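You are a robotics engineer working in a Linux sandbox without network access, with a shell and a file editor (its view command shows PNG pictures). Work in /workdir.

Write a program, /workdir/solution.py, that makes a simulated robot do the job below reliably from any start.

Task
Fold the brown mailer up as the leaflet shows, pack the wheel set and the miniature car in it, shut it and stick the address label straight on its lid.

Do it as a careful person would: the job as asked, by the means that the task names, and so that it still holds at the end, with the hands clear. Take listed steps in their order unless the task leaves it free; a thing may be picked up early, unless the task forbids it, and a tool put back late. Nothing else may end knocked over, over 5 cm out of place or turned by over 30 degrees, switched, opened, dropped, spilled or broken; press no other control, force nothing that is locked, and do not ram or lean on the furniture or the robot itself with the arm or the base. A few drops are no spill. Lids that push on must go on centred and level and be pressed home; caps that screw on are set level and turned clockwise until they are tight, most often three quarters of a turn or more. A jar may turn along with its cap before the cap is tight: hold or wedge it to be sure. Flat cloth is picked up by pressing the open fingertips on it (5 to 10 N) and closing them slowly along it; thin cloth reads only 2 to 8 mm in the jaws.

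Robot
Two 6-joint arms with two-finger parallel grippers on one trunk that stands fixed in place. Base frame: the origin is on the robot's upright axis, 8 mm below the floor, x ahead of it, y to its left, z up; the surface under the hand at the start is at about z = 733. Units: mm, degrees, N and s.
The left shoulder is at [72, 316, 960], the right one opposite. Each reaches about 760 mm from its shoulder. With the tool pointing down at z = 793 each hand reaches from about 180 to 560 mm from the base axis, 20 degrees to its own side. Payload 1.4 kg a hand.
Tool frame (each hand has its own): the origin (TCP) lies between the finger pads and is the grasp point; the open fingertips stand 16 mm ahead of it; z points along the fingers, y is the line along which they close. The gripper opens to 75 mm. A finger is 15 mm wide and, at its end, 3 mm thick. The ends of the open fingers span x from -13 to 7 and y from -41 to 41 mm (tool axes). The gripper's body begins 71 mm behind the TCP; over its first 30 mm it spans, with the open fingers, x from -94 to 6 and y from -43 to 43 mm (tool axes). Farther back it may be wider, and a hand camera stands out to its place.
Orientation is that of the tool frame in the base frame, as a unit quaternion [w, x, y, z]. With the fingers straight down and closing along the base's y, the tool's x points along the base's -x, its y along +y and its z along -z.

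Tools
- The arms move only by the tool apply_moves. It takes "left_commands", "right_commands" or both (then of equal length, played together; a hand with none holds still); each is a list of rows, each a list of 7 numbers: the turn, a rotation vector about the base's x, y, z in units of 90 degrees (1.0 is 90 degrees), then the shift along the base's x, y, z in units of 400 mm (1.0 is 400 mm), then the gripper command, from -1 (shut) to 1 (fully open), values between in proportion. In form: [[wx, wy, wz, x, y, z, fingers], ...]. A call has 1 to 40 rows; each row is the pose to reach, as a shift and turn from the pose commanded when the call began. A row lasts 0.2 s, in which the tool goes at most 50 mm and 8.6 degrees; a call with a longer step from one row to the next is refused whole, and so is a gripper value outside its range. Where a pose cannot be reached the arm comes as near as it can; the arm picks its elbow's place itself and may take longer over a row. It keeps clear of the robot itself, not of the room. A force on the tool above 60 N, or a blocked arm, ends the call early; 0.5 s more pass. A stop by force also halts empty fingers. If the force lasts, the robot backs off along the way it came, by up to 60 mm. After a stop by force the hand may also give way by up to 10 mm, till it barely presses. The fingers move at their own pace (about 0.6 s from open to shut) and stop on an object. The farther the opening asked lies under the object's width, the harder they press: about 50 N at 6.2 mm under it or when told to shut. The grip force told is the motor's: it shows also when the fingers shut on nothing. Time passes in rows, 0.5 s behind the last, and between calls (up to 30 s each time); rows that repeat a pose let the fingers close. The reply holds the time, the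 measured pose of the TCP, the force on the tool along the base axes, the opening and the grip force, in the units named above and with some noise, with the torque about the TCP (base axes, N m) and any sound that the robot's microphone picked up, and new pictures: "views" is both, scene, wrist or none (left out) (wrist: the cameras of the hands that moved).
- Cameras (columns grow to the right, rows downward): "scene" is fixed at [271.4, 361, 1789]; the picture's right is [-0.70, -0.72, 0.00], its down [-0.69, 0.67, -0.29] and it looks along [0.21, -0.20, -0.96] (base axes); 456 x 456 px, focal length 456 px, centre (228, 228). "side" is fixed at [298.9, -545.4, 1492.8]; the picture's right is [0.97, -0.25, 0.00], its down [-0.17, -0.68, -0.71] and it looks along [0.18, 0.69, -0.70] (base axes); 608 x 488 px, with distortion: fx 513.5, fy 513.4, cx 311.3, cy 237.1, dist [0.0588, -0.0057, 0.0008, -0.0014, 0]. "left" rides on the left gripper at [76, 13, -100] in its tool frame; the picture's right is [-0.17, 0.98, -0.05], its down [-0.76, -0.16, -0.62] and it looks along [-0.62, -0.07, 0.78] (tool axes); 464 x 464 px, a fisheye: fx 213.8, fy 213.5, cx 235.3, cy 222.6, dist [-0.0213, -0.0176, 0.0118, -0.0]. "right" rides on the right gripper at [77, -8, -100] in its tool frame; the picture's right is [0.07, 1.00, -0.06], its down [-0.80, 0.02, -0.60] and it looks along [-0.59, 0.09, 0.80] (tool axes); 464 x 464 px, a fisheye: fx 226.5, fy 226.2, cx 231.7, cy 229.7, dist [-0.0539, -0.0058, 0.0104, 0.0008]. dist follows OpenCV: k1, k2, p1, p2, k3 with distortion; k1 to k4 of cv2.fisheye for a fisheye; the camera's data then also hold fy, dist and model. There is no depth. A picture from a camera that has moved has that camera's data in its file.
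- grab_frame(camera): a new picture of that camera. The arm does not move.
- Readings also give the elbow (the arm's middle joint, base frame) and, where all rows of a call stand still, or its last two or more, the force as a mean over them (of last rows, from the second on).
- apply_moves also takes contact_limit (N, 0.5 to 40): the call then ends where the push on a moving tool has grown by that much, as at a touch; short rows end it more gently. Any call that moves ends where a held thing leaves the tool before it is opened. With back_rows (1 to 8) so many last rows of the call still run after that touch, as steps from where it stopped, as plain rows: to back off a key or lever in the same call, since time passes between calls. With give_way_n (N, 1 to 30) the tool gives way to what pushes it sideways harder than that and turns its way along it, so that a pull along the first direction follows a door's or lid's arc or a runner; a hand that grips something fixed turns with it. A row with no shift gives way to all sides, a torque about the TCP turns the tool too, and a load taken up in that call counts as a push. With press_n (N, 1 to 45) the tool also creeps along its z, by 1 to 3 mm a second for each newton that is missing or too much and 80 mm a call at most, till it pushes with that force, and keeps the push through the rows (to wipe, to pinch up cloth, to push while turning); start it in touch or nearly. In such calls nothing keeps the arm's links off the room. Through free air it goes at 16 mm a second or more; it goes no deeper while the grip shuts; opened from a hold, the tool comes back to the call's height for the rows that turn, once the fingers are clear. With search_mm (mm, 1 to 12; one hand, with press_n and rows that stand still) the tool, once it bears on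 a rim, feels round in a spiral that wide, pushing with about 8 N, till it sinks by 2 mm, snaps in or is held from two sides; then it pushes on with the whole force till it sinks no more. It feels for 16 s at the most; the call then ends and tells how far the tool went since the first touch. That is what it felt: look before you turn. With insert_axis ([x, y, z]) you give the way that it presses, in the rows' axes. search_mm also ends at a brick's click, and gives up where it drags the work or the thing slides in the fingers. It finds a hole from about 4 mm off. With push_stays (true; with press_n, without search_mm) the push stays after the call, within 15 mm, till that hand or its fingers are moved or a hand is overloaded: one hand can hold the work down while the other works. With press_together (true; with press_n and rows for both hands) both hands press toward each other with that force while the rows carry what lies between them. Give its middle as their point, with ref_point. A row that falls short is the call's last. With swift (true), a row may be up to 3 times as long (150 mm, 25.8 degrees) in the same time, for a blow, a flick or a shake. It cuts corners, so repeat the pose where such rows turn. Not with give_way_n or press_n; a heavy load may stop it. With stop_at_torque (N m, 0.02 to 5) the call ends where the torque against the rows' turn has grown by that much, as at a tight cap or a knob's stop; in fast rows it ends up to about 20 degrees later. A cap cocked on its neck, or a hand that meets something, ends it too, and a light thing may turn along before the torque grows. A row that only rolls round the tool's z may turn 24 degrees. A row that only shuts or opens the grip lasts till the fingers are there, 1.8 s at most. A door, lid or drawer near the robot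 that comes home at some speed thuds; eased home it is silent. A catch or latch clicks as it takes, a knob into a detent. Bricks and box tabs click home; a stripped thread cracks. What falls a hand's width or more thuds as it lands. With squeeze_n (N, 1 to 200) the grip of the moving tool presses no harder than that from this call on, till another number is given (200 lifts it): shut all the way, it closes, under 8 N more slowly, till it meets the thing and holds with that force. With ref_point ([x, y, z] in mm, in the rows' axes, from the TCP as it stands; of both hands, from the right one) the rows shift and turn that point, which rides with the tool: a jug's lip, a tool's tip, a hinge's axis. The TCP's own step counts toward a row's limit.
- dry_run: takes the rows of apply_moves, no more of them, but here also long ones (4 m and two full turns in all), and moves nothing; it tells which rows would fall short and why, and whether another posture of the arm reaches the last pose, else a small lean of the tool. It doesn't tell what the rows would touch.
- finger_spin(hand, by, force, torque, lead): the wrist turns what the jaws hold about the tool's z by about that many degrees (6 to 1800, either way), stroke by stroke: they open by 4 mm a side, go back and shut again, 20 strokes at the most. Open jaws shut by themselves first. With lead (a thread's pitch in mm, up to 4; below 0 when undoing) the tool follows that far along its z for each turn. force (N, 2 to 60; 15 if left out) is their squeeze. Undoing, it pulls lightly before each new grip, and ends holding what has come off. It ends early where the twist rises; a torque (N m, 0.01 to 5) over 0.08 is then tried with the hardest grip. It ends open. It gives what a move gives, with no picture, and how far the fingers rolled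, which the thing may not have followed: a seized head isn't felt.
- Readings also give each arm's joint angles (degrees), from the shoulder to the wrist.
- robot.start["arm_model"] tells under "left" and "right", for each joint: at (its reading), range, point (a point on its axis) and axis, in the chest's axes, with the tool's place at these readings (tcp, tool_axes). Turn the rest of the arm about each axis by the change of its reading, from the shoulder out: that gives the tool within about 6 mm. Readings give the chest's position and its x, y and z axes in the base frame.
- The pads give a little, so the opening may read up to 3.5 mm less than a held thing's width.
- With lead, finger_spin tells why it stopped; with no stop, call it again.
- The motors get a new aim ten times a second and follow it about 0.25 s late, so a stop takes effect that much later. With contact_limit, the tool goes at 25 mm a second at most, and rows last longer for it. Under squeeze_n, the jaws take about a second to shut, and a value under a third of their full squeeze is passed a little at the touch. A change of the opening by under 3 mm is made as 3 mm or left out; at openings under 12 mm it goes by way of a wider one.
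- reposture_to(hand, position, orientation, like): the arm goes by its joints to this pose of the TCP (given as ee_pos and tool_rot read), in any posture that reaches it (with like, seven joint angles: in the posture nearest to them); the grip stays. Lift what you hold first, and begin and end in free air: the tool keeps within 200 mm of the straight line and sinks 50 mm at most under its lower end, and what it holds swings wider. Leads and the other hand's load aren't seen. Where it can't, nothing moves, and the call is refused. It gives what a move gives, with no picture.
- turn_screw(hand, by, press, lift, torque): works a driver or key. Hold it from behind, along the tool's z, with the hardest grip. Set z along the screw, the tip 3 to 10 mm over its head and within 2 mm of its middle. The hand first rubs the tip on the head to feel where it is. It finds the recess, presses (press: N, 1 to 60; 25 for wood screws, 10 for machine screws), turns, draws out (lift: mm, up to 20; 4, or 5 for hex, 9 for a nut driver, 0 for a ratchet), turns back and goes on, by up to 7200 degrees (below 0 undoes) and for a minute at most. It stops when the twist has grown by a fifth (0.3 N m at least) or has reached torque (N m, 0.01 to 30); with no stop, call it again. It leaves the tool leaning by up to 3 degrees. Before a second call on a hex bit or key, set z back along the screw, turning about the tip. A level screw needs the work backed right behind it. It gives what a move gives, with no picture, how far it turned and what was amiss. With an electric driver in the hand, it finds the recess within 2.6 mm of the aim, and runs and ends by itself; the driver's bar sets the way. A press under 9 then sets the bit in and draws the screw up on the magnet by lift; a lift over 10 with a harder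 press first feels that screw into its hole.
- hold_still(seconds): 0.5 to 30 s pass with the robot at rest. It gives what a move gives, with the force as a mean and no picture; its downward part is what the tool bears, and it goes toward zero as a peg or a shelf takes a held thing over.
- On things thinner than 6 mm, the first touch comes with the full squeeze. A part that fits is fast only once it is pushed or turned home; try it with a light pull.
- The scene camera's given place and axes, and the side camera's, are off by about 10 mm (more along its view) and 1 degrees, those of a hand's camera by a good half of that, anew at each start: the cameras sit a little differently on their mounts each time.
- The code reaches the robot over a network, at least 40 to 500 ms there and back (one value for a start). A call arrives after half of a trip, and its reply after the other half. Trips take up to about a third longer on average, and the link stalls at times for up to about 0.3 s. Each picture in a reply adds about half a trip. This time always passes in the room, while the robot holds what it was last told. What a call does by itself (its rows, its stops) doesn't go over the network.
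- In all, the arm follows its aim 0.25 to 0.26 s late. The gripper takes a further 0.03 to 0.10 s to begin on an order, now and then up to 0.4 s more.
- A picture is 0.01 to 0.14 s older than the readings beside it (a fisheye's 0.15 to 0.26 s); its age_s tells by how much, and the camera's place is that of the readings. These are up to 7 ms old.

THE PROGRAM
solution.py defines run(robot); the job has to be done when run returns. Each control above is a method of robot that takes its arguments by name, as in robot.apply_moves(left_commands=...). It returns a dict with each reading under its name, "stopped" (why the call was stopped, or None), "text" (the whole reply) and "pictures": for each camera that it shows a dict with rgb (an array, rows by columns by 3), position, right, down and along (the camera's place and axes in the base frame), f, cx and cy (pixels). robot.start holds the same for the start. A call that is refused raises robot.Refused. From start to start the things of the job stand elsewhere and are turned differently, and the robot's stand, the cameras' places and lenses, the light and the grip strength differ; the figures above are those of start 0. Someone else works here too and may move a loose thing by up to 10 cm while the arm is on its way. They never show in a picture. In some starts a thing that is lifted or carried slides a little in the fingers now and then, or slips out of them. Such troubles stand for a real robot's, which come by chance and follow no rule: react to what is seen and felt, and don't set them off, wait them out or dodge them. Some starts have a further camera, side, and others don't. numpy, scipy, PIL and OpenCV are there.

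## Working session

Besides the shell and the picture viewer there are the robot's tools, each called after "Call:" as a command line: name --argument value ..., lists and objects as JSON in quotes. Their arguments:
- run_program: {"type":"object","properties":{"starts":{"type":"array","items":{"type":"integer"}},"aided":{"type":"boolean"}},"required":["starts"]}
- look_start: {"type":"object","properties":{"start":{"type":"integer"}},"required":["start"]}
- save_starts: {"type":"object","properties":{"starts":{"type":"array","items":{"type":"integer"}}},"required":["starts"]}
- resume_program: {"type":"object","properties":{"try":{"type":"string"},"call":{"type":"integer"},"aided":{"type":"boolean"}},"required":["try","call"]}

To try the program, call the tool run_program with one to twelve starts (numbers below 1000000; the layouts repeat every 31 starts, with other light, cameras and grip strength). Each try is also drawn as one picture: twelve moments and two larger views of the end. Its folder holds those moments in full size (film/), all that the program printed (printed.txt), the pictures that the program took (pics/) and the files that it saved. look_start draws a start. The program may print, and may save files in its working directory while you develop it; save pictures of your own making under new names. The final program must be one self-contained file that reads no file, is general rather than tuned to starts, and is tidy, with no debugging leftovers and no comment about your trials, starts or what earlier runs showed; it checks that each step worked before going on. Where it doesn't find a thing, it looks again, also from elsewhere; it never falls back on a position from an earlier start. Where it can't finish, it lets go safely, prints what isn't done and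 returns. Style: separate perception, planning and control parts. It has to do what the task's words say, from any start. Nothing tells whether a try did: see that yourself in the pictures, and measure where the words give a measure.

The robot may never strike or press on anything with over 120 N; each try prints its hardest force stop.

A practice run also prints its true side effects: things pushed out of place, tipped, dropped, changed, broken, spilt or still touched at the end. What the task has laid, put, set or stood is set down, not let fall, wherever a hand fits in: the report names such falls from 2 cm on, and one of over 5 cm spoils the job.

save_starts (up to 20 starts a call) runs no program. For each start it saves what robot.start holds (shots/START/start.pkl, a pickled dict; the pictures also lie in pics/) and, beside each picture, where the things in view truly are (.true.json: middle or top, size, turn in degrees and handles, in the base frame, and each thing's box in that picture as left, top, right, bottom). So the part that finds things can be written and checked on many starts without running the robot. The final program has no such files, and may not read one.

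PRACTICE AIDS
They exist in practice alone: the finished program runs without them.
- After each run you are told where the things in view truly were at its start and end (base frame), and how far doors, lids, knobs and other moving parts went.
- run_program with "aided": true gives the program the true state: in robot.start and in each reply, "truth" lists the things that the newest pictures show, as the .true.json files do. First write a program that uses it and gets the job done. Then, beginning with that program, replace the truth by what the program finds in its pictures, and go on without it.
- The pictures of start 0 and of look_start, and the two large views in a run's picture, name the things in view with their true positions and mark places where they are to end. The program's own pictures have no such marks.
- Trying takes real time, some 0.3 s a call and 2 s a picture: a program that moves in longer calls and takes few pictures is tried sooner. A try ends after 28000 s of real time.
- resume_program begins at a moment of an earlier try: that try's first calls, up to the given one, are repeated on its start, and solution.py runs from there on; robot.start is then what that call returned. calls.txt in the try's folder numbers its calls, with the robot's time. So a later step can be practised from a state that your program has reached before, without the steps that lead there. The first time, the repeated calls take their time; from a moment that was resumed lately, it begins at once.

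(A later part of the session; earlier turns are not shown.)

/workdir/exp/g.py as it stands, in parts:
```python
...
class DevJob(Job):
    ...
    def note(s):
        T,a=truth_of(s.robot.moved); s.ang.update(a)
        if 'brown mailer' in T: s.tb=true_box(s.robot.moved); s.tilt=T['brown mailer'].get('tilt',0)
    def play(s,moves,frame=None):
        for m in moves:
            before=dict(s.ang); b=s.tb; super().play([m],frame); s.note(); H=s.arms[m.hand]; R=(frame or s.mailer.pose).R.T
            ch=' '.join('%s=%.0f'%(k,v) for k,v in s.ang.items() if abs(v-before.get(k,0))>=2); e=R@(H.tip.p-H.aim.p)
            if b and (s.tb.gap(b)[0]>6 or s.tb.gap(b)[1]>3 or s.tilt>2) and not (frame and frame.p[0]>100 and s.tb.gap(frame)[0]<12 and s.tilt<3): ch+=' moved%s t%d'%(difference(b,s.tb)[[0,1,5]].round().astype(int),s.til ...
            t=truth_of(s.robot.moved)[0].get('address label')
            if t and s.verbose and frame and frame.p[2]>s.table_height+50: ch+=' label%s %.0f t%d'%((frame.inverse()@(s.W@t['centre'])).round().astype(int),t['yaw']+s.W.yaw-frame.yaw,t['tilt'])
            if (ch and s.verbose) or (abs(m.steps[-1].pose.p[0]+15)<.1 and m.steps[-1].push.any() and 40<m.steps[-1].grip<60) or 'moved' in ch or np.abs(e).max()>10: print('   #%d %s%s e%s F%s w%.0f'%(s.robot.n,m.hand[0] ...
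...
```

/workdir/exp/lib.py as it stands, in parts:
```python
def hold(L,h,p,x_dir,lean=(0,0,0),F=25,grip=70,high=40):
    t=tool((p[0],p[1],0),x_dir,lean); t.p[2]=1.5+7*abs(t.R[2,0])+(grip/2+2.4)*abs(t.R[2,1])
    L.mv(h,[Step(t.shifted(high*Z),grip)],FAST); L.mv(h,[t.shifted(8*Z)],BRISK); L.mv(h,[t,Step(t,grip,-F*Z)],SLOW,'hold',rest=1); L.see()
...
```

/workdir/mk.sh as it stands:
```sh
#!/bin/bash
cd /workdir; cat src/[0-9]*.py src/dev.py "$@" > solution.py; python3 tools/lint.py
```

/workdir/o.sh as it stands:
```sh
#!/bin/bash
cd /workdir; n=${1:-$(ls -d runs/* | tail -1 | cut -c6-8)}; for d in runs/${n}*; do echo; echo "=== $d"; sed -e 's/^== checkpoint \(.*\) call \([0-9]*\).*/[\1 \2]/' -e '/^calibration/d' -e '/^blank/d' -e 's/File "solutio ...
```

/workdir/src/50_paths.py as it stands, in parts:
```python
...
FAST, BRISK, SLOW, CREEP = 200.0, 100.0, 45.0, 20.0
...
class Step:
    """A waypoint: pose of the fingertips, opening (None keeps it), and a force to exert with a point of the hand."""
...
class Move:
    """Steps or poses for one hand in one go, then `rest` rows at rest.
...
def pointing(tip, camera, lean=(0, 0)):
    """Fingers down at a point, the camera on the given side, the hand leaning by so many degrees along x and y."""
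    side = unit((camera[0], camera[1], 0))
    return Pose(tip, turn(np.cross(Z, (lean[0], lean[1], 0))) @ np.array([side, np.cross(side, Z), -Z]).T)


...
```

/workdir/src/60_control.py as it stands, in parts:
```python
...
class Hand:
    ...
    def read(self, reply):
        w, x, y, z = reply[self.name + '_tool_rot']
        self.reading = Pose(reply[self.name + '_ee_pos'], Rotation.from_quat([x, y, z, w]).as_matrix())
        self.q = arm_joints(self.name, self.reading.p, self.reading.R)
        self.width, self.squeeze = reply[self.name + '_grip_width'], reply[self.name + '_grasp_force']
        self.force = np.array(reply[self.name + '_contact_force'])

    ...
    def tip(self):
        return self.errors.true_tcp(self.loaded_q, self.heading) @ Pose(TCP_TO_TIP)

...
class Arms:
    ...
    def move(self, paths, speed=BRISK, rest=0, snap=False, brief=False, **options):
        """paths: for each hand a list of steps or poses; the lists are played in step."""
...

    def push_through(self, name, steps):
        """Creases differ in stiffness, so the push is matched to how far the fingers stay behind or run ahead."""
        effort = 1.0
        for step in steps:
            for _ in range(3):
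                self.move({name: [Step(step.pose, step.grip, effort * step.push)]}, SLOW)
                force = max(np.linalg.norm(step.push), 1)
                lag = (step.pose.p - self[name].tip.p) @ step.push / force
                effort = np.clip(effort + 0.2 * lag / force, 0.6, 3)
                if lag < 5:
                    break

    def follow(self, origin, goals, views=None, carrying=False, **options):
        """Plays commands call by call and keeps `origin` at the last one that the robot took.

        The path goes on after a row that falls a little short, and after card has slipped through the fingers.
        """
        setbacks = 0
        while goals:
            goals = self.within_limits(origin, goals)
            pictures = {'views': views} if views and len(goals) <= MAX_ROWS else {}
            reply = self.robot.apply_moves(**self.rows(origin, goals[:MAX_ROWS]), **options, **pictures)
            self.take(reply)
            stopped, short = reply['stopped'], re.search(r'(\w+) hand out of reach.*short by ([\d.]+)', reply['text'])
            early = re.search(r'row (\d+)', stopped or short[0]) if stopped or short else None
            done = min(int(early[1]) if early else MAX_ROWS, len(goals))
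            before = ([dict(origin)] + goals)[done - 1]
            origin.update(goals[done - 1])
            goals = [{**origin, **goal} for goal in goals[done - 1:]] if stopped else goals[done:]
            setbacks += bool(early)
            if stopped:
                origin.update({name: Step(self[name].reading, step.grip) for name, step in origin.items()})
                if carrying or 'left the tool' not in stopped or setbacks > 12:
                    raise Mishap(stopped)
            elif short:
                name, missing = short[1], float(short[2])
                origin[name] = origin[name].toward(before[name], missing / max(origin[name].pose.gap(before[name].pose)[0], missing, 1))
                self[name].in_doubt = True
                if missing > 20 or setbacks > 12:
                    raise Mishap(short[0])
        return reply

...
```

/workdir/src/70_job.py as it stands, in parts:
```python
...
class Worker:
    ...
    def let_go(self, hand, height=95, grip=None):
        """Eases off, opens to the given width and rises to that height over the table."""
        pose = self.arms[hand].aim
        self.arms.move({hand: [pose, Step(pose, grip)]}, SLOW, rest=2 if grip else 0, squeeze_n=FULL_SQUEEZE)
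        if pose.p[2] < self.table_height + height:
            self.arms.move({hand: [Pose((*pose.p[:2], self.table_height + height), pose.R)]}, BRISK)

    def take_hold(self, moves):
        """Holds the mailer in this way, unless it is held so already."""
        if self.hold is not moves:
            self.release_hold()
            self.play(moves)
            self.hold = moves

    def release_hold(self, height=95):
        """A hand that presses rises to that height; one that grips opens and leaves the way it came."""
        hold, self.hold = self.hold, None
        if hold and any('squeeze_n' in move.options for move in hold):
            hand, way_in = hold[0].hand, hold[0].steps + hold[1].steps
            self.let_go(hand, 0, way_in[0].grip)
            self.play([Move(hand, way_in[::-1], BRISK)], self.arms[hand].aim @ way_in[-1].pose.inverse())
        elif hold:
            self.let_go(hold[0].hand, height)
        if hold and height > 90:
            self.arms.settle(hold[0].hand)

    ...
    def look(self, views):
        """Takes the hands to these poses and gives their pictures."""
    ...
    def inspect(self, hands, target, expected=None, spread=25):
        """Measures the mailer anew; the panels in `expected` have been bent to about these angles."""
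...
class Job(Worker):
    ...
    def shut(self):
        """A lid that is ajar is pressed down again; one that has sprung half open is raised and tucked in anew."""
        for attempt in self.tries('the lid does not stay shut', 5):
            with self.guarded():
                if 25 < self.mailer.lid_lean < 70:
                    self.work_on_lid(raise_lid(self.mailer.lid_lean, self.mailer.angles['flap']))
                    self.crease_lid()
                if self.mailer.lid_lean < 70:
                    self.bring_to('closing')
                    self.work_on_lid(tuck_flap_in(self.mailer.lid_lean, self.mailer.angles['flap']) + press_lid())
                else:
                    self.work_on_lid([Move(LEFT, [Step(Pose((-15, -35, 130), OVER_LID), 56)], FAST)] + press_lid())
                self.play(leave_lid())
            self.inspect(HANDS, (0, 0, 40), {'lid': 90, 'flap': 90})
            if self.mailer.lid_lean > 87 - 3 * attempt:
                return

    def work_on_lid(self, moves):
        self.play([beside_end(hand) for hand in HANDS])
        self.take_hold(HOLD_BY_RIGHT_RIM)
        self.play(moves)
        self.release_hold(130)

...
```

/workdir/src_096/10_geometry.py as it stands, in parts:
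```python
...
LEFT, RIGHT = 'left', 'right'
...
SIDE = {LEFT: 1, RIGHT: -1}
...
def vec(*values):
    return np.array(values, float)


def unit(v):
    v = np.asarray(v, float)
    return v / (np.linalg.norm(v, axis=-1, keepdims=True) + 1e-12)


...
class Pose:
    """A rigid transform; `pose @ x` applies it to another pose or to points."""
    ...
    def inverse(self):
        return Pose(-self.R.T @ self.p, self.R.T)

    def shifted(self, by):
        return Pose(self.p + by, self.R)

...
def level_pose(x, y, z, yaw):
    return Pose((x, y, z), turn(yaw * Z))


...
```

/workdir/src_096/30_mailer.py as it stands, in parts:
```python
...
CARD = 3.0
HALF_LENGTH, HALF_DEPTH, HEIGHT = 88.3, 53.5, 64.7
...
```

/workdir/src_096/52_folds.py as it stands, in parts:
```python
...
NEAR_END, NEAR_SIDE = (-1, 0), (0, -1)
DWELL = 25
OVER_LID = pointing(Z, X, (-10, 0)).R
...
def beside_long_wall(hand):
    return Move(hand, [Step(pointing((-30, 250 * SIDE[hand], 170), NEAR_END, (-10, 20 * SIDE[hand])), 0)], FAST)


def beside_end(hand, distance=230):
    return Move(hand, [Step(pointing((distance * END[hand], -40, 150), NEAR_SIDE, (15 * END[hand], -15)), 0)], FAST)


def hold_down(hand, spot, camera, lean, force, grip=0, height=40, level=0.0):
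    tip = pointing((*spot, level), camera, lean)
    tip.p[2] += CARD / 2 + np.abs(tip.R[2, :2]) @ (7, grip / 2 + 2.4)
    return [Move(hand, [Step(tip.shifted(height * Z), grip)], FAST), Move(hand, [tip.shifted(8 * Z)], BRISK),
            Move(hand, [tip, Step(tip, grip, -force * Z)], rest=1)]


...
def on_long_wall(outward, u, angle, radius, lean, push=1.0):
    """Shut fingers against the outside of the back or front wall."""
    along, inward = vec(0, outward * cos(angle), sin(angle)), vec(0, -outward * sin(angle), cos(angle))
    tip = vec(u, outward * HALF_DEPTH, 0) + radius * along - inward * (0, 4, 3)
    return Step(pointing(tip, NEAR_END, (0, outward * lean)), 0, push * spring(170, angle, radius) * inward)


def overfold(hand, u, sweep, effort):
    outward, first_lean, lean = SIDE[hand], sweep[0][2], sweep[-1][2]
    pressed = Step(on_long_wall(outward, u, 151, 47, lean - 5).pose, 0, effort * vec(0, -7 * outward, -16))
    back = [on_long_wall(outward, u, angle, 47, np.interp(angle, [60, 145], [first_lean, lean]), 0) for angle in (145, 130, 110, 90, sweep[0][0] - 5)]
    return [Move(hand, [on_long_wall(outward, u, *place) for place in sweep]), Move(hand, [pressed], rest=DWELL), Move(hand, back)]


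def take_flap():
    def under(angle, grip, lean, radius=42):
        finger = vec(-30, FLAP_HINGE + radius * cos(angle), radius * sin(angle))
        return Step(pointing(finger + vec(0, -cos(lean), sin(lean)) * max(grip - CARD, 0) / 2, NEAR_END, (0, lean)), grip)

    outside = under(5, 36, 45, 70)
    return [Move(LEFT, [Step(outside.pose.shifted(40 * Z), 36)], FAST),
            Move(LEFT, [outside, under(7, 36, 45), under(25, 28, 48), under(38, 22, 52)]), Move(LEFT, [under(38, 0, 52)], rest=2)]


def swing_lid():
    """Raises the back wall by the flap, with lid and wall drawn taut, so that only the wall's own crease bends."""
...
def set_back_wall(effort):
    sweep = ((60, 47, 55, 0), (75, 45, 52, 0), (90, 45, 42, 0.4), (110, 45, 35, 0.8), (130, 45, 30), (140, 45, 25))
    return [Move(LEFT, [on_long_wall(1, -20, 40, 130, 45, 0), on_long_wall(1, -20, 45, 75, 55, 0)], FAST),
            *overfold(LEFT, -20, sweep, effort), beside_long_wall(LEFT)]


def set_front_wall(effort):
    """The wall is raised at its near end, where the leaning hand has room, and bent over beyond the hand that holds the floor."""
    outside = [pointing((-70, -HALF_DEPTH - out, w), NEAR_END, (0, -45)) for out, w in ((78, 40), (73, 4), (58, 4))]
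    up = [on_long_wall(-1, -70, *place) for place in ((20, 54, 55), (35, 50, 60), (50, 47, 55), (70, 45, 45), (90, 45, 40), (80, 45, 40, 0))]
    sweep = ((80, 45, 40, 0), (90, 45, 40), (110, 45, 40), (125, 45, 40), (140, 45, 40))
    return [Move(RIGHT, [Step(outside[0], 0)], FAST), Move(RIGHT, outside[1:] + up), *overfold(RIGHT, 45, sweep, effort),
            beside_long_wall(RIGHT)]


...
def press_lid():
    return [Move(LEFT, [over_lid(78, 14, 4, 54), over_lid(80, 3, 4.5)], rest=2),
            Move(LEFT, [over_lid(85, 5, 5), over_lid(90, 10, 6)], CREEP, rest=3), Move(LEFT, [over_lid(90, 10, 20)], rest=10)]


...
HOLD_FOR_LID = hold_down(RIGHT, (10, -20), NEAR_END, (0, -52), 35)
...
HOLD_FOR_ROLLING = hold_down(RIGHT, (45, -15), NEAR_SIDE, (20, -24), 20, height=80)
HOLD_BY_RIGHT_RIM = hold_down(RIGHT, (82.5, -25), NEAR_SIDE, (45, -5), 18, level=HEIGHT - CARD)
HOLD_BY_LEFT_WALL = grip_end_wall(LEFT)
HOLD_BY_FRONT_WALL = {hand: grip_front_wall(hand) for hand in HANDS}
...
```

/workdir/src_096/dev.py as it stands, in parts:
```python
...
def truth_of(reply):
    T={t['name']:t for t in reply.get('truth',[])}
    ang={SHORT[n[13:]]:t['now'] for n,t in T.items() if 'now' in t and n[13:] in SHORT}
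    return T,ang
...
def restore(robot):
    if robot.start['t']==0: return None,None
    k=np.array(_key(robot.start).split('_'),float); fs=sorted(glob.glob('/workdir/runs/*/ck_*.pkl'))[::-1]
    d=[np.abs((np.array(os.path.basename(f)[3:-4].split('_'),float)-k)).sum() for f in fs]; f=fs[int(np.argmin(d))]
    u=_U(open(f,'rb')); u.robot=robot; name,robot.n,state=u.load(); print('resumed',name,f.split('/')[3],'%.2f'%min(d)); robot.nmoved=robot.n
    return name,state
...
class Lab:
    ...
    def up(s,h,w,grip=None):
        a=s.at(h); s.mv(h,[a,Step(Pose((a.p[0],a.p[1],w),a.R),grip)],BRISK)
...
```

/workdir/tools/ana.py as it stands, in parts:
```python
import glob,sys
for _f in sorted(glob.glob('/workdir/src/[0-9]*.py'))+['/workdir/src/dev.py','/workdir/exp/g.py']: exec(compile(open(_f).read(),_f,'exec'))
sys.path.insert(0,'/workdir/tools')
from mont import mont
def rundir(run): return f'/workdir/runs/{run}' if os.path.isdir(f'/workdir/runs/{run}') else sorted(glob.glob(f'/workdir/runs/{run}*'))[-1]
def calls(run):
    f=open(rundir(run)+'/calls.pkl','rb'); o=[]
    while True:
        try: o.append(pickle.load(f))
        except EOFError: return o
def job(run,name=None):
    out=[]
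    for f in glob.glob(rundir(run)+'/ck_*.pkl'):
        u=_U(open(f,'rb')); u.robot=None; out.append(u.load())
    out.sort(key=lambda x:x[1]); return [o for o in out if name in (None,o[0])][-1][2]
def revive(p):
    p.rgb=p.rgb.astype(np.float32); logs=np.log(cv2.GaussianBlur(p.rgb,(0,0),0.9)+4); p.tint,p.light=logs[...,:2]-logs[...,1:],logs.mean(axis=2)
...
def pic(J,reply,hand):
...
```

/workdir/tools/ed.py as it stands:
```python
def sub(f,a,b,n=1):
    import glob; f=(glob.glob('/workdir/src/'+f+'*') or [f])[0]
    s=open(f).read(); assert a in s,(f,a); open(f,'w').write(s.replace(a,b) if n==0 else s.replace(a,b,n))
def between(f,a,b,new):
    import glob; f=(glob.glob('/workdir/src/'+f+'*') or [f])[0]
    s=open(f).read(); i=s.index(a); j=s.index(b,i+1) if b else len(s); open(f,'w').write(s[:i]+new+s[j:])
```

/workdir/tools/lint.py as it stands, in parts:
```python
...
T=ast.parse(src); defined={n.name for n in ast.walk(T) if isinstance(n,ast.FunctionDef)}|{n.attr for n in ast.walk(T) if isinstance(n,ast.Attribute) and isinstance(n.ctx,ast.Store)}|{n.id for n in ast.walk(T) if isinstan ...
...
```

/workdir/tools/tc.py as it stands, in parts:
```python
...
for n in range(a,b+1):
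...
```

```bash
cd /workdir && grep -n "def unit" -A4 src/10_geometry.py && cat > /tmp/e2.py <<'EOF'
exec(open('/workdir/tools/ed.py').read())
between('60_','    def push_through','    def follow','''    def push_through(self, name, steps):
        """Creases differ in stiffness, so the push is matched to how far the fingers stay behind or run ahead."""
        extra = 0.0
        for step in steps:
            for _ in range(3):
                self.move({name: [Step(step.pose, step.grip, step.push + extra * unit(step.push))]}, SLOW)
                lag = (step.pose.p - self[name].tip.p) @ unit(step.push)
                extra = np.clip(extra + 0.2 * lag, -1, 9)
                if lag < 5:
                    break

''')
between('52_','def overfold','def take_flap','''def overfold(hand, u, sweep, effort):
    outward, first_lean, lean = SIDE[hand], sweep[0][2], sweep[-1][2]
    pressed = Step(on_long_wall(outward, u, 151, 47, lean - 5).pose, 0, effort * vec(0, -7 * outward, -16))
    back = [on_long_wall(outward, u, angle, 47, np.interp(angle, [60, 145], [first_lean, lean]), 0) for angle in (145, 130, 110, 90, sweep[0][0] - 5)]
    return [Move(hand, [on_long_wall(outward, u, *place) for place in sweep], firm=True), Move(hand, [pressed], rest=DWELL), Move(hand, back)]


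''')
sub('52_','sweep = ((60, 47, 55, 0), (75, 45, 52, 0), (90, 45, 42, 0.4), (110, 45, 35, 0.8), (130, 45, 30), (140, 45, 25))',
 'sweep = ((60, 47, 55, 0), (75, 46, 52, 0.1), (90, 46, 42, 0.4), (103, 46, 37, 0.7), (116, 46, 33), (128, 46, 30), (140, 46, 25))')
sub('52_','''    up = [on_long_wall(-1, -70, *place) for place in ((20, 54, 55), (35, 50, 60), (50, 47, 55), (70, 45, 45), (90, 45, 40), (80, 45, 40, 0))]
    sweep = ((80, 45, 40, 0), (90, 45, 40), (110, 45, 40), (125, 45, 40), (140, 45, 40))
    return [Move(RIGHT, [Step(outside[0], 0)], FAST), Move(RIGHT, outside[1:] + up), *overfold(RIGHT, 45, sweep, effort),
            beside_long_wall(RIGHT)]
''','''    up = [on_long_wall(-1, -70, *place) for place in ((20, 54, 55), (35, 50, 60), (50, 48, 55), (68, 48, 45), (85, 49, 42))]
    sweep = ((78, 50, 42, 0.5), (90, 51, 40), (103, 51, 40), (116, 50, 40), (128, 48, 40), (140, 46, 40))
    return [Move(RIGHT, [Step(outside[0], 0)], FAST), Move(RIGHT, outside[1:] + up[:3]), Move(RIGHT, up[3:], firm=True),
            *overfold(RIGHT, 42, sweep, effort), beside_long_wall(RIGHT)]
''')
EOF
python3 /tmp/e2.py; python3 tools/tc.py 096_start82 393 440 | cut -c1-150
```

```text
37:def unit(v):
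38-    v = np.asarray(v, float)
39-    return v / (np.linalg.norm(v, axis=-1, keepdims=True) + 1e-12)
40-
41-
393  R[ 493 -234  247] F[ 0 -1  1] w0 box [446, 4, 736] -88 t0 B=90 F=91 flap=65 lbe=90 lfe=90 lO=90 lT=89 lI=90 lW=93 rW=94
394  L[-229  -42  151] F[ 1 -4 -1] w0
395  L[-34 -66  82] F[ 1  0 -1] w40 rfe=90
396  L[-30 -54  34] F[3 5 0] w40 rI=89
397  L[-30 -53  34] F[ 1  1 -3] w2 [445, 5,
398  L[-30 -52  34] F[ 0  0 -3] w2
399  L[-30 -52  34] F[-3 -3  0] w2 [398, 102, -90
400  L[-30 -53  34] F[0 0 0] w40
401  L[ -91 -103  103] F[-2 -1  0] w40 flap=65
402  L[-98 -61 208] F[0 1 0] w0 R[ 96 -61 205] F[-1  1  0] w0 rO=90 rT=91 rI=89 rW=94
403  L[-231  -40  150] F[0 0 0] w0
404  R[230 -40 148] F[ 0 -1  0] w0 lI=90 rbe=90
405  R[ 82 -25 104] F[-2  1  0] w0 B=90 F=91 flap=65
406  R[ 80 -27  73] F[-1 -1 -1] w0
407  R[ 83 -28  61] F[ -2   2 -20] w0 lT=89 rT=94 rI=86
408  L[-14  45 213] F[ 0 -3 -1] w60 lW=93
409  L[-16  22 133] F[ 0 -1 -2] w48 lid=8 flap=120 lT=89
410  L[-15 -16  78] F[ 0  1 -6] w45 lid=64 flap=126
411  L[-16 -31  75] F[-1 -1 -3] w75 F=89 lid=73 flap=102
412  L[-17 -37  57] F[-1 -2 -3] w75 lid=91 flap=88
413  L[-21 -41  53] F[  0   1 -18] w75
414  R[ 79 -27  66] F[-1  1 -2] w0 lid=92 rT=93
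415  R[ 68 -26  83] F[ 4 -5 10] w0 [400, 79, 752] -91 t11 lfe=90 rT=92 rI=87
416  L[-28 -28  51] F[0 0 0] w75 [389, 80, 761] -92 t14
417  L[-32 -28 123] F[0 1 1] w75 [383, 83, 763] -91 t16 lid=91 lT=89
418  L[-188  -38  214] F[-1  0  0] w0 R[  2   9 210] F[1 0 1] w0 [318, 8, 736] -105 t0 B=91 lid=84 flap=95 lT=88 lW=89
419  L[-259   19  187] F[-1  1  1] w0 R[ 33 100 187] F[0 2 1] w0 rfe=90
420  L[-231  -42  151] F[ 1 -3  0] w0 lfe=90 lO=90
421  R[229 -41 150] F[0 2 1] w0 lI=91 rfe=90
422  R[ 81 -26 105] F[-1  0 -1] w0 B=91 F=89 lid=84 flap=95
423  R[ 82 -25  74] F[ 0  1 -2] w0 lW=89
424  R[ 82 -31  61] F[-1  1 -6] w0 739] -104 t9
425  L[-231  -41  149] F[-1  1  0] w0 R[ 80 -31  65] F[ 1  0 -1] w0 737] -105 t3
426  L[-231  -41  149] F[0 0 0] w25
427  L[-229  -42  249] F[-1  0  1] w25
428  R[ 75 -38  70] F[ 0  1 -4] w25 [321, 10, 740] -104 t11 lid=83 flap=96
429  R[ 81 -33 249] F[0 2 0] w25 [318, 736] -102 t0 lT=88
430  L[-462 -196  252] F[-1  0  0] w0
431 
432  R[513  16 250] F[1 4 2] w0
433 
434  L[-462 -195  252] F[-1  0  1] w0
435  L[-70 -79 217] F[ 1  0 -1] w0 R[ 99 -41 221] F[0 1 0] w0 lid=83 flap=96 lfe=90 lT=88 lI=91 lW=89 rfe=90 rO=90 rT=92 rI=87 rW=94
436  L[-148  -26  185] F[0 1 0] w0 R[148  38 187] F[0 1 0] w0 lbe=90 lO=90 rbe=90
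437  L[-463 -197  250] F[-1  0  2] w0 B=91 F=89 lid=83 flap=96 rfe=90
438  R[390 207 278] F[0 2 1] w0
439  R[374 241 183] F[ 0  0 -1] w0 rfe=90 rI=87
440  R[353 221 125] F[-1  0 -1] w24 B=91 lid=83
```

```bash
cd /workdir && cat > /tmp/e3.py <<'EOF'
exec(open('/workdir/tools/ed.py').read())
sub('52_','''(82.5, -25), NEAR_SIDE, (45, -5), 18, level=HEIGHT - CARD)
''','''(84, -25), NEAR_SIDE, (45, -5), 18, level=HEIGHT - CARD)
LEAVE_RIGHT_RIM = [Move(RIGHT, [Step(HOLD_BY_RIGHT_RIM[-1].steps[0].pose.shifted(shift), 0, -force * Z)
                                for shift, force in (((3, 0, 0), 3), ((35, 0, 35), 0))])]
''')
sub('70_','''        self.play(moves)
        self.release_hold(130)''','''        self.play(moves + LEAVE_RIGHT_RIM)
        self.release_hold(130)''')
sub('70_','self.work_on_lid([Move(LEFT, [Step(Pose((-15, -35, 130), OVER_LID), 56)], FAST)] + press_lid())',
 'self.play([beside_end(RIGHT), Move(LEFT, [Step(Pose((-15, -35, 130), OVER_LID), 56)], FAST)] + press_lid())')
EOF
python3 /tmp/e3.py; cat > exp/w.py <<'EOF'
LAST='fold_front_wall'
VERBOSE='fold_back_wall fold_front_wall'.split()
EOF
./mk.sh exp/g.py exp/w.py
```

```text
(no output)
```

Call:
resume_program --try "096_start89" --call 117 --aided true

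```text
start 89: the program ran to its end; ended at 518 s after 75 calls; force stops 0; side effects: swap box is still touched; picture: runs/097_start89/film.png
truly, at the start (base frame, mm): brown mailer middle [339.0, 9.0, 732.0], turned -112.0 degrees; wheel set middle [541.0, 217.0, 739.0], turned 63.0 degrees; brown mailer inside top [343.0, 8.0, 733.0], turned -112.0 degrees; miniature car middle [354.0, 259.0, 741.0], turned 146.0 degrees; address label middle [435.0, -402.0, 806.0], turned -131.0 degrees; brown mailer right front ear middle [221.0, -60.0, 732.0], turned to -0.0 degrees (shut 90.0, open 0.0); brown mailer right outer wall middle [294.0, -102.0, 732.0], turned to -0.0 degrees (shut 90.0, open 0.0); brown mailer right wall top middle [281.0, -134.0, 732.0], turned to 0.0 degrees (shut 90.0, open 0.0); brown mailer left front ear middle [302.0, 141.0, 732.0], turned to -0.0 degrees (shut 90.0, open 0.0); brown mailer right inner wall middle [268.0, -166.0, 732.0], turned to 0.0 degrees (shut 90.0, open 0.0); brown mailer front wall middle [260.0, 41.0, 732.0], turned to 0.0 degrees (shut 90.0, open 0.0); brown mailer left outer wall middle [384.0, 121.0, 732.0], turned to -0.0 degrees (shut 90.0, open 0.0); brown mailer right back ear middle [376.0, -122.0, 732.0], turned to 0.0 degrees (shut 90.0, open 0.0); brown mailer left wall top middle [397.0, 153.0, 732.0], turned to 0.0 degrees (shut 90.0, open 0.0); brown mailer left inner wall middle [410.0, 185.0, 732.0], turned to 0.0 degrees (shut 90.0, open 0.0); brown mailer back wall middle [418.0, -22.0, 732.0], turned to -0.0 degrees (shut 90.0, open 0.0)
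truly, at the end (base frame, mm): brown mailer middle [403.0, 6.0, 732.0], turned -10.0 degrees; wheel set middle [595.0, 284.0, 739.0], turned -2.0 degrees; miniature car middle [536.0, 366.0, 741.0], turned -172.0 degrees; address label middle [435.0, -402.0, 806.0], turned -131.0 degrees; brown mailer back wall middle [413.0, 60.0, 764.0], turned to 87.5 degrees (shut 90.0, open 0.0); brown mailer left outer wall middle [285.0, 28.0, 732.0], turned to -0.0 degrees (shut 90.0, open 0.0); brown mailer left back ear middle [314.0, 93.0, 761.0], turned to -38.1 degrees (shut 90.0, open 0.0); brown mailer front wall middle [394.0, -46.0, 763.0], turned to 91.3 degrees (shut 90.0, open 0.0); brown mailer left front ear middle [289.0, -41.0, 762.0], turned to -36.5 degrees (shut 90.0, open 0.0); brown mailer left wall top middle [251.0, 34.0, 732.0], turned to 1.2 degrees (shut 90.0, open 0.0); brown mailer left lid wing middle [315.0, 82.0, 847.0], turned to 0.1 degrees (shut 90.0, open 0.0); brown mailer lid middle [414.0, 64.0, 847.0], turned to -0.6 degrees (shut 90.0, open 0.0); brown mailer left inner wall middle [217.0, 40.0, 733.0], turned to 1.1 degrees (shut 90.0, open 0.0); brown mailer right back ear middle [518.0, 56.0, 761.0], turned to -38.1 degrees (shut 90.0, open 0.0); brown mailer right outer wall middle [521.0, -16.0, 732.0], turned to -0.0 degrees (shut 90.0, open 0.0); brown mailer right front ear middle [493.0, -78.0, 762.0], turned to -36.5 degrees (shut 90.0, open 0.0)
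truly, parts that move: brown mailer right front ear turns from 90 (shut) to 0 (open) degrees: -0 at the start, -69.8 to 1.2 on the way, -36.5 at the end; brown mailer right outer wall turns from 90 (shut) to 0 (open) degrees: -0 at the start, -0 to 2.5 on the way, -0 at the end; brown mailer right wall top turns from 90 (shut) to 0 (open) degrees: 0 at the start, 0 to 1.8 on the way, 0.6 at the end; brown mailer left front ear turns from 90 (shut) to 0 (open) degrees: -0 at the start, -69.8 to -0 on the way, -36.5 at the end; brown mailer right inner wall turns from 90 (shut) to 0 (open) degrees: 0 at the start, 0 to 0 on the way, -0 at the end; brown mailer front wall turns from 90 (shut) to 0 (open) degrees: 0 at the start, 0 to 158.5 on the way, 91.3 at the end; brown mailer left outer wall turns from 90 (shut) to 0 (open) degrees: -0 at the start, -9.5 to 0.2 on the way, -0 at the end; brown mailer right back ear turns from 90 (shut) to 0 (open) degrees: 0 at the start, -69.7 to 0 on the way, -38.1 at the end
```

```bash
cd /workdir && ./o.sh
```

```text
=== runs/097_start89
resumed prise_edges 096_start89 0.10
 #124 l[-30 248 33] e[0 3 -1] F[1 2 1] w22 B=2 lid=2 flap=22
 #125 l[-30 253 26] e[1 -4 3] F[0 2 -1] w2 flap=33
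 #127 l[-30 -66 148] e[1 6 1] F[0 -6 3] w2 B=135 flap=-56
 #128 l[-30 90 205] e[2 -4 -4] F[0 2 1] w2 B=81 flap=-4
 #129 l[-30 90 205] e[0 0 -2] F[0 0 0] w50 B=78 flap=-16
 #130 l[-30 220 255] e[0 -1 -1] F[-2 0 -1] w50 B=76
 #133 r[-10 -46 15] e[2 -1 -2] F[-3 -1 1] w0 rO=2 moved[-18 -33 -1] t5
 #134 r[-10 -46 11] e[2 -1 1] F[1 0 -1] w0 moved[0 0 0] t5
 #135 r[-10 -46 3] e[2 -2 0] F[3 2 -28] w0 moved[1 0 0] t0
 #143 l[-20 21 32] e[0 -1 -1] F[0 -3 0] w0 B=101
 #144 l[-20 14 25] e[-5 10 -24] F[0 -6 -6] w0 B=99
 #145 l[-20 84 37] e[-2 0 -1] F[1 0 -1] w0 B=75
#149 heard: thud
 #152 r[-10 -46 15] e[1 -1 0] F[-1 0 -1] w0 lO=-3
 #154 r[-10 -46 3] e[-2 -2 -2] F[1 3 -28] w0 lO=-0
 #162 l[-20 21 32] e[-2 1 1] F[2 -4 -3] w0 B=136
 #163 l[-20 14 25] e[-1 -5 -7] F[-1 -8 -17] w0 rbe=-70 B=158 lbe=-70 lid=-14
 #164 l[-20 84 37] e[1 0 0] F[3 0 -2] w0 rbe=-38 B=94 lbe=-38 lid=-1
[back_wall 170]
 #172 l[-50 -15 100] e[1 -1 0] F[0 0 -1] w0 lO=-2
 #173 l[-50 14 53] e[2 0 2] F[0 0 -1] w0 B=89
 #175 l[-50 14 3] e[-5 -3 -5] F[-1 1 -38] w0 lO=-0
 #177 r[-70 -87 35] e[-2 -4 -3] F[1 3 1] w0 F=43
 #181 r[-70 -62 49] e[-2 2 -2] F[0 5 2] w0 F=84
 #187 r[42 -21 32] e[0 3 3] F[3 4 -4] w0 rfe=-2 F=136
 #188 r[42 -14 25] e[1 8 -4] F[0 3 -11] w0 rfe=-70 lfe=-70 F=158
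 #189 r[42 -71 44] e[-1 0 -2] F[-1 -1 0] w0 rfe=-36 lfe=-36 F=91
 #192 fit 0.73 [1 0 -1] lfe=-41(-36)
[front_wall 192]
```

```bash
cd /workdir && BOTH=1 OFF=117 JOB=096_start89 python3 tools/tc.py 097_start89 119 156 | cut -c1-150; grep -c "r\[-10 -46  1[15]\].*moved" runs/09[0-6]*/out.txt | grep -v ':0'
```

```text
119  l[-31 252 169] F[1 0 0] w0 R[  6 -17  44] F[ 3  1 -1] w0 box [397, 17, 732] -2 t0 F=16 flap=17
120  l[-31 252 169] F[1 0 0] w0 R[  8 -15  13] F[-2  0  0] w0
121  l[-31 251 169] F[1 0 1] w0 R[  4 -22  -8] F[  1   1 -32] w0 [396,
122  L[-58 248 178] F[-1  0 -1] w0 r[  4 -22  -8] F[  1   2 -31] w0
123  L[-29 281  55] F[2 1 0] w36 r[  4 -22  -8] F[  1   0 -30] w0 flap=17
124  L[-30 252  33] F[1 2 1] w22 r[  4 -22  -8] F[  1   1 -30] w0 B=2 lid=2 flap=22
125  L[-30 251  30] F[ 0  2 -1] w2 r[  4 -23  -9] F[  2   1 -31] w0 [397, 18, lid=3 flap=33
126  L[-28 -66 151] F[-1 -6  2] w2 r[  4 -24  -9] F[  3   2 -31] w0 [398, 21, B=135 flap=-56 rbe=-1
127  L[-28 -66 151] F[ 0 -6  3] w2 r[  4 -24  -9] F[  3   2 -32] w0
128  L[-29  83 202] F[0 2 1] w2 r[  4 -23  -9] F[  2   0 -30] w0 [399, 22, B=81 lid=2 flap=-4 lbe=-1
129  L[-31  87 204] F[0 0 0] w50 r[  4 -23  -9] F[  1   1 -31] w0 B=78 lid=1 flap=-16
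130  L[-32 216 255] F[-2  0 -1] w50 r[  4 -23  -9] F[  2   2 -31] w0 B=76
131  l[-33 216 252] F[-2  1  0] w50 R[  9 -17   3] F[0 0 0] w0 734] t1 B=75 rO=1
132  l[-33 217 243] F[-2  1  0] w50 R[ 10 -17   2] F[-2  0  0] w0 [398, 21, 743] -3 t5 rfe=1 rO=2 rT=2
133  l[-19 249 243] F[0 0 0] w50 R[ 10 -17   3] F[-3 -1  1] w0 [380, -10,
134  l[-17 249 244] F[-2  1 -1] w50 R[ 10 -18   2] F[ 1  0 -1] w0 742]
135  l[-17 249 254] F[-1  0 -1] w50 R[  7 -21  -4] F[  3   3 -28] w0 [381, -11, 732] t0 F=15 rT=1
136  L[ -5 141  50] F[ 3  0 -2] w0 r[  7 -21  -3] F[  2   2 -28] w0
137  L[ -6 110  40] F[ 2  0 -1] w0 r[  7 -21  -3] F[  3   0 -28] w0 lbe=-1
138  L[-8 99 43] F[ 2  0 -1] w0 r[  7 -21  -3] F[  2   1 -28] w0
139  L[-7 82 48] F[0 0 1] w0 r[  7 -21  -3] F[  2   1 -28] w0 flap=-16
140  L[-7 72 48] F[ 4 -1  0] w0 r[  7 -21  -3] F[  2   1 -29] w0
141  L[-4 61 46] F[-2  0  1] w0 r[  7 -21  -3] F[  2   0 -28] w0 B=83
142  L[-5 54 39] F[ 2 -1 -1] w0 r[  7 -21  -3] F[  2   1 -27] w0 B=92
143  L[-5 50 31] F[ 0 -3  0] w0 r[  7 -21  -3] F[  2   1 -28] w0 B=101
144  L[-11  54  -1] F[ 0 -6 -6] w0 r[  7 -21  -3] F[  2   2 -28] w0 B=99 F=14 rT=1
145  L[ -7 114  37] F[ 1  0 -1] w0 r[  7 -21  -3] F[  3   3 -27] w0 B=75
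146  L[-18 279 170] F[-1  0  0] w0 r[  7 -21  -3] F[  3   2 -29] w0 rT=1
147  l[-20 278 168] F[0 0 1] w0 R[  9 -16   3] F[ 1 -1 -2] w0 -10, 734] t2 rO=2
148  l[-22 280  79] F[0 0 1] w0 R[  9 -17   2] F[-3 -1  1] w0 [382, -12, 823] t6 B=74 F=15 lO=-10 lT=-5
149  L[-98 147 214] F[0 0 0] w0 R[-66 -42 212] F[0 0 1] w0 [403, 2, 733] -11 t1 B=70 F=20 flap=-17 lO=-3 lT=1 lI=1
150  L[-36 215 185] F[ 1  1 -1] w0 R[ 20 -83 185] F[ 1 -1  1] w0 rbe=-1 rfe=1
151  L[-29 249 169] F[-2 -1  1] w0 r[ 20 -83 185] F[ 1 -1  0] w0
152  l[-30 249 168] F[-1  0  0] w0 R[ -8 -45  15] F[-1  0 -1] w0 lO=-3 lT=1
153  l[-30 249 168] F[-2  0  0] w0 R[-10 -46  10] F[ 1  0 -1] w0
154  l[-29 248 169] F[0 0 1] w0 R[-13 -50  -5] F[  1   3 -28] w0 3, 732] t0 F=19
155  L[-20 109  51] F[ 3  1 -2] w0 r[-13 -50  -5] F[  1   3 -28] w0 [404,
156  L[-20  80  39] F[-1  0  0] w0 r[-14 -50  -5] F[  1   3 -28] w0 rbe=-1
runs/096_start89/out.txt:2
```

```bash
cd /workdir && cat > exp/w.py <<'EOF'
@harness
def run(robot):
    name,J=restore(robot); J.verbose=False
    def st(tag):
        J.note(); T,_=truth_of(robot.moved); H=J.arms[RIGHT]; print(tag,T['brown mailer']['centre'],'t',J.tilt,'w%.1f'%H.width,(J.mailer.pose.inverse()@H.tip.p),H.force[2].round()); return T['brown mailer']['centre'][2]>735
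    P=lambda m: Job.play(J,m)
    P([beside_long_wall(LEFT)])
    def at(lean,w,grip=0,side=0): return Step(pointing((10,-20,w),NEAR_END,(side,lean)),grip)
    ways=[('open',[at(-52,15,20),at(-52,15,0)]),('upright',[at(-10,15)]),('flatter',[at(-62,25)]),('side',[at(-52,18,0,20)]),('side2',[at(-52,18,0,-20)]),('up2',[at(15,25)])]
    k=0
    for force,grip in ((26,0),(30,0),(35,0),(35,0),(35,0),(35,8),(42,8)):
        P(hold_down(RIGHT,(10,-20),NEAR_END,(0,-52),force,grip)); st('hold %d %d'%(force,grip))
        P([Move(RIGHT,[Step(J.mailer.pose.inverse()@J.arms[RIGHT].aim,grip,(0,0,-force))],rest=25)])
        J.let_go(RIGHT,15)
        if st(' up'):
            for i in range(6):
                n,w=ways[(k+i)%6]; P([Move(RIGHT,w,rest=2)])
                if not st('  '+n): break
            k+=i+1
        P([Move(RIGHT,[at(-52,50)],BRISK)]); J.note(); J.mailer.pose=level_pose(*(J.W@J.tb).p[:2],J.table_height,(J.W@J.tb).yaw)
EOF
./mk.sh exp/g.py exp/w.py
```

```text
(no output)
```

Call:
resume_program --try "096_start89" --call 117 --aided true

```text
start 89: the program ran to its end; ended at 460 s after 50 calls; force stops 0; side effects: none; picture: runs/098_start89/film.png
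truly, at the start (base frame, mm): brown mailer middle [339.0, 9.0, 732.0], turned -112.0 degrees; wheel set middle [541.0, 217.0, 739.0], turned 63.0 degrees; brown mailer inside top [343.0, 8.0, 733.0], turned -112.0 degrees; miniature car middle [354.0, 259.0, 741.0], turned 146.0 degrees; address label middle [435.0, -402.0, 806.0], turned -131.0 degrees; brown mailer right front ear middle [221.0, -60.0, 732.0], turned to -0.0 degrees (shut 90.0, open 0.0); brown mailer right outer wall middle [294.0, -102.0, 732.0], turned to -0.0 degrees (shut 90.0, open 0.0); brown mailer right wall top middle [281.0, -134.0, 732.0], turned to 0.0 degrees (shut 90.0, open 0.0); brown mailer left front ear middle [302.0, 141.0, 732.0], turned to -0.0 degrees (shut 90.0, open 0.0); brown mailer right inner wall middle [268.0, -166.0, 732.0], turned to 0.0 degrees (shut 90.0, open 0.0); brown mailer front wall middle [260.0, 41.0, 732.0], turned to 0.0 degrees (shut 90.0, open 0.0); brown mailer left outer wall middle [384.0, 121.0, 732.0], turned to -0.0 degrees (shut 90.0, open 0.0); brown mailer right back ear middle [376.0, -122.0, 732.0], turned to 0.0 degrees (shut 90.0, open 0.0); brown mailer left wall top middle [397.0, 153.0, 732.0], turned to 0.0 degrees (shut 90.0, open 0.0); brown mailer left inner wall middle [410.0, 185.0, 732.0], turned to 0.0 degrees (shut 90.0, open 0.0); brown mailer back wall middle [418.0, -22.0, 732.0], turned to -0.0 degrees (shut 90.0, open 0.0)
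truly, at the end (base frame, mm): brown mailer middle [396.0, 27.0, 732.0], turned -1.0 degrees; wheel set middle [595.0, 284.0, 739.0], turned -2.0 degrees; brown mailer inside top [396.0, 31.0, 734.0], turned -1.0 degrees; miniature car middle [536.0, 366.0, 741.0], turned -172.0 degrees; address label middle [435.0, -402.0, 806.0], turned -131.0 degrees; brown mailer front wall middle [394.0, -57.0, 740.0], turned to 15.7 degrees (shut 90.0, open 0.0); brown mailer right front ear middle [502.0, -58.0, 740.0], turned to 0.0 degrees (shut 90.0, open 0.0); brown mailer left front ear middle [286.0, -53.0, 740.0], turned to 0.0 degrees (shut 90.0, open 0.0); brown mailer right outer wall middle [516.0, 24.0, 732.0], turned to 0.0 degrees (shut 90.0, open 0.0); brown mailer back wall middle [398.0, 112.0, 732.0], turned to -0.0 degrees (shut 90.0, open 0.0); brown mailer left outer wall middle [276.0, 29.0, 732.0], turned to 0.0 degrees (shut 90.0, open 0.0); brown mailer right wall top middle [551.0, 24.0, 732.0], turned to 0.1 degrees (shut 90.0, open 0.0); brown mailer right back ear middle [506.0, 108.0, 732.0], turned to 0.0 degrees (shut 90.0, open 0.0); brown mailer left wall top middle [241.0, 30.0, 732.0], turned to 0.1 degrees (shut 90.0, open 0.0); brown mailer left back ear middle [289.0, 113.0, 732.0], turned to 0.0 degrees (shut 90.0, open 0.0); brown mailer tuck flap middle [401.0, 274.0, 740.0], turned to 17.3 degrees (shut 90.0, open 0.0)
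truly, parts that move: brown mailer right front ear turns from 90 (shut) to 0 (open) degrees: -0 at the start, -0 to -0 on the way, 0 at the end; brown mailer right outer wall turns from 90 (shut) to 0 (open) degrees: -0 at the start, -0 to 0.1 on the way, 0 at the end; brown mailer right wall top turns from 90 (shut) to 0 (open) degrees: 0 at the start, 0 to 0.1 on the way, 0.1 at the end; brown mailer left front ear turns from 90 (shut) to 0 (open) degrees: -0 at the start, -0 to -0 on the way, 0 at the end; brown mailer right inner wall turns from 90 (shut) to 0 (open) degrees: 0 at the start, 0 to 0 on the way, -0 at the end; brown mailer front wall turns from 90 (shut) to 0 (open) degrees: 0 at the start, 0 to 15.7 on the way, 15.7 at the end; brown mailer left outer wall turns from 90 (shut) to 0 (open) degrees: -0 at the start, -0 to -0 on the way, 0 at the end; brown mailer right back ear turns from 90 (shut) to 0 (open) degrees: 0 at the start, 0 to 0 on the way, 0 at the end
```

```bash
cd /workdir && ./o.sh
```

```text
=== runs/098_start89
resumed prise_edges 096_start89 0.10
hold 26 0 [396.0, 17.0, 732.0] t 0 w0.0 [8.9 -21.3 1.8] 29.0
 up [397.0, 18.0, 732.0] t 0 w0.0 [11.4 -18.7 14.3] -2.0
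hold 30 0 [397.0, 18.0, 732.0] t 0 w0.0 [7.7 -20.9 0.6] 32.0
 up [396.0, 18.0, 732.0] t 0 w0.0 [8.4 -20.5 15.1] 0.0
hold 35 0 [396.0, 18.0, 732.0] t 0 w0.0 [6.5 -22. 1. ] 33.0
 up [396.0, 19.0, 732.0] t 0 w0.0 [8.4 -20.4 13.4] -1.0
hold 35 0 [396.0, 19.0, 732.0] t 0 w0.0 [7.9 -21.9 0.7] 34.0
 up [395.0, 21.0, 732.0] t 0 w0.0 [9.7 -20.1 14.5] 1.0
hold 35 0 [395.0, 21.0, 732.0] t 0 w0.0 [7.4 -21.1 0.8] 33.0
 up [395.0, 23.0, 732.0] t 0 w0.0 [10.4 -18.8 16. ] -1.0
hold 35 8 [394.0, 23.0, 732.0] t 0 w5.9 [8.3 -21. 4.1] 34.0
 up [395.0, 24.0, 732.0] t 0 w8.2 [8.5 -19.6 14.9] -0.0
hold 42 8 [395.0, 25.0, 732.0] t 0 w5.9 [7.9 -22.9 4.3] 36.0
 up [396.0, 27.0, 732.0] t 0 w8.2 [11.2 -19.5 15.1] -1.0
```

```bash
cd /workdir && cat > exp/w.py <<'EOF'
@harness
def run(robot):
    name,J=restore(robot); J.verbose=False
    def st(tag):
        J.note(); T,_=truth_of(robot.moved); H=J.arms[RIGHT]; print(robot.n,tag,T['brown mailer']['centre'],'t',J.tilt,'w%.1f'%H.width,H.squeeze,(J.mailer.pose.inverse()@H.tip.p),H.force[2].round()); return T['brown mailer']['centre'][2]>735
    P=lambda m: Job.play(J,m)
    P([beside_long_wall(LEFT)])
    def at(lean,w,grip=0,side=0): return Step(pointing((10,-20,w),NEAR_END,(side,lean)),grip)
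    ways=[('open',[at(-52,15,12)]),('shut',[at(-52,15,0)]),('back',[at(-52,15,0).pose@Pose((0,0,-20))]),('upright',[at(-25,15)]),('flatter',[at(-62,25)]),('side',[at(-52,18,0,20)]),('side2',[at(-52,18,0,-20)])]
    J.take_hold(HOLD_FOR_LID); st('hold')
    J.inspect([LEFT], (0, 150, 0)); P(take_flap()); st('flap')
    for m in swing_lid(): P([m]); st('swing')
    J.let_go(RIGHT,15)
    if st(' up'):
        J.look({LEFT:J.mailer.pose@pointing((-150,-10,110),(-1,0),(-15,15))}); robot.grab_frame(camera='right')
        for n,w in ways:
            P([Move(RIGHT,w,rest=2)])
            if not st('  '+n): break
EOF
./mk.sh exp/g.py exp/w.py
```

```text
(no output)
```

Call:
resume_program --try "096_start89" --call 117 --aided true

```text
start 89: the program ran to its end; ended at 393 s after 18 calls; force stops 0; side effects: the hand isn't clear of swap box; picture: runs/099_start89/film.png
truly, at the start (base frame, mm): brown mailer middle [339.0, 9.0, 732.0], turned -112.0 degrees; wheel set middle [541.0, 217.0, 739.0], turned 63.0 degrees; brown mailer inside top [343.0, 8.0, 733.0], turned -112.0 degrees; miniature car middle [354.0, 259.0, 741.0], turned 146.0 degrees; address label middle [435.0, -402.0, 806.0], turned -131.0 degrees; brown mailer right front ear middle [221.0, -60.0, 732.0], turned to -0.0 degrees (shut 90.0, open 0.0); brown mailer right outer wall middle [294.0, -102.0, 732.0], turned to -0.0 degrees (shut 90.0, open 0.0); brown mailer right wall top middle [281.0, -134.0, 732.0], turned to 0.0 degrees (shut 90.0, open 0.0); brown mailer left front ear middle [302.0, 141.0, 732.0], turned to -0.0 degrees (shut 90.0, open 0.0); brown mailer right inner wall middle [268.0, -166.0, 732.0], turned to 0.0 degrees (shut 90.0, open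 0.0); brown mailer front wall middle [260.0, 41.0, 732.0], turned to 0.0 degrees (shut 90.0, open 0.0); brown mailer left outer wall middle [384.0, 121.0, 732.0], turned to -0.0 degrees (shut 90.0, open 0.0); brown mailer right back ear middle [376.0, -122.0, 732.0], turned to 0.0 degrees (shut 90.0, open 0.0); brown mailer left wall top middle [397.0, 153.0, 732.0], turned to 0.0 degrees (shut 90.0, open 0.0); brown mailer left inner wall middle [410.0, 185.0, 732.0], turned to 0.0 degrees (shut 90.0, open 0.0); brown mailer back wall middle [418.0, -22.0, 732.0], turned to -0.0 degrees (shut 90.0, open 0.0)
truly, at the end (base frame, mm): brown mailer middle [403.0, 13.0, 732.0], turned -4.0 degrees; wheel set middle [595.0, 284.0, 739.0], turned -2.0 degrees; brown mailer inside top [403.0, 17.0, 733.0], turned -4.0 degrees; miniature car middle [536.0, 366.0, 741.0], turned -172.0 degrees; address label middle [435.0, -402.0, 806.0], turned -131.0 degrees; brown mailer front wall middle [397.0, -70.0, 740.0], turned to 14.8 degrees (shut 90.0, open 0.0); brown mailer back wall middle [407.0, 75.0, 763.0], turned to 75.1 degrees (shut 90.0, open 0.0); brown mailer left lid wing middle [308.0, 101.0, 844.0], turned to 1.2 degrees (shut 90.0, open 0.0); brown mailer right front ear middle [506.0, -76.0, 740.0], turned to 1.1 degrees (shut 90.0, open 0.0); brown mailer right outer wall middle [522.0, 6.0, 732.0], turned to 0.5 degrees (shut 90.0, open 0.0); brown mailer left front ear middle [289.0, -62.0, 740.0], turned to 0.0 degrees (shut 90.0, open 0.0); brown mailer left wall top middle [248.0, 23.0, 732.0], turned to -0.1 degrees (shut 90.0, open 0.0); brown mailer left outer wall middle [283.0, 21.0, 732.0], turned to 0.1 degrees (shut 90.0, open 0.0); brown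 mailer left back ear middle [298.0, 82.0, 761.0], turned to -1.4 degrees (shut 90.0, open 0.0); brown mailer left inner wall middle [214.0, 25.0, 732.0], turned to -0.1 degrees (shut 90.0, open 0.0); brown mailer right back ear middle [515.0, 68.0, 761.0], turned to -0.2 degrees (shut 90.0, open 0.0)
truly, parts that move: brown mailer right front ear turns from 90 (shut) to 0 (open) degrees: -0 at the start, -0 to 1.1 on the way, 1.1 at the end; brown mailer right outer wall turns from 90 (shut) to 0 (open) degrees: -0 at the start, -0 to 2.5 on the way, 0.5 at the end; brown mailer right wall top turns from 90 (shut) to 0 (open) degrees: 0 at the start, 0 to 1.9 on the way, 1.9 at the end; brown mailer left front ear turns from 90 (shut) to 0 (open) degrees: -0 at the start, -0 to -0 on the way, 0 at the end; brown mailer right inner wall turns from 90 (shut) to 0 (open) degrees: 0 at the start, 0 to 0 on the way, -0 at the end; brown mailer front wall turns from 90 (shut) to 0 (open) degrees: 0 at the start, 0 to 15.7 on the way, 14.8 at the end; brown mailer left outer wall turns from 90 (shut) to 0 (open) degrees: -0 at the start, -0 to 0.1 on the way, 0.1 at the end; brown mailer right back ear turns from 90 (shut) to 0 (open) degrees: 0 at the start, -1.4 to 0 on the way, -0.2 at the end
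```

```bash
cd /workdir && ./o.sh; ls runs/099_start89/pics
```

```text
=== runs/099_start89
resumed prise_edges 096_start89 0.10
121 hold [397.0, 17.0, 732.0] t 0 w0.0 41.7 [8.3 -21.7 0.6] 32.0
125 flap [397.0, 18.0, 732.0] t 0 w0.0 42.1 [6.7 -20.2 0.6] 31.0
127 swing [399.0, 20.0, 732.0] t 0 w0.0 42.5 [8.9 -18.3 0.4] 32.0
128 swing [400.0, 21.0, 732.0] t 0 w0.0 42.1 [9.5 -17.7 0.3] 31.0
129 swing [400.0, 21.0, 732.0] t 0 w0.0 42.1 [9.6 -17.7 0.3] 30.0
130 swing [400.0, 21.0, 732.0] t 0 w0.0 41.9 [9.6 -17.7 0.3] 31.0
132 up [397.0, 19.0, 745.0] t 6 w0.0 43.2 [9.2 -17.7 14.6] 0.0
135 open [403.0, 13.0, 732.0] t 0 w12.1 0.0 [9.7 -19.8 13.3] 0.0
152_right.json
152_right.png
157_left.json
157_left.png
170_left.json
170_left.png
171_right.json
171_right.png
```

```bash
cd /workdir && cat > /tmp/e4.py <<'EOF'
exec(open('/workdir/tools/ed.py').read())
sub('70_','''            self.let_go(hold[0].hand, height)
''','''            self.let_go(hold[0].hand, height, max(hold[0].steps[0].grip or 0, 12))
''')
sub('70_','"""A hand that presses rises to that height; one that grips opens and leaves the way it came."""',
 '"""The hand opens, as shut fingers may cling to the card; one that grips leaves the way it came, one that presses rises."""')
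sub('52_','''.pose.shifted(shift), 0, -force * Z)
                                for shift, force in (((3, 0, 0), 3), ((35, 0, 35), 0))])]''','''.pose.shifted(shift), grip, -force * Z)
                                for shift, grip, force in (((3, 0, 0), 0, 3), ((8, 0, 6), 12, 0), ((35, 0, 35), 12, 0))])]''')
EOF
python3 /tmp/e4.py; ./mk.sh exp/g.py
```

```text
(no output)
```

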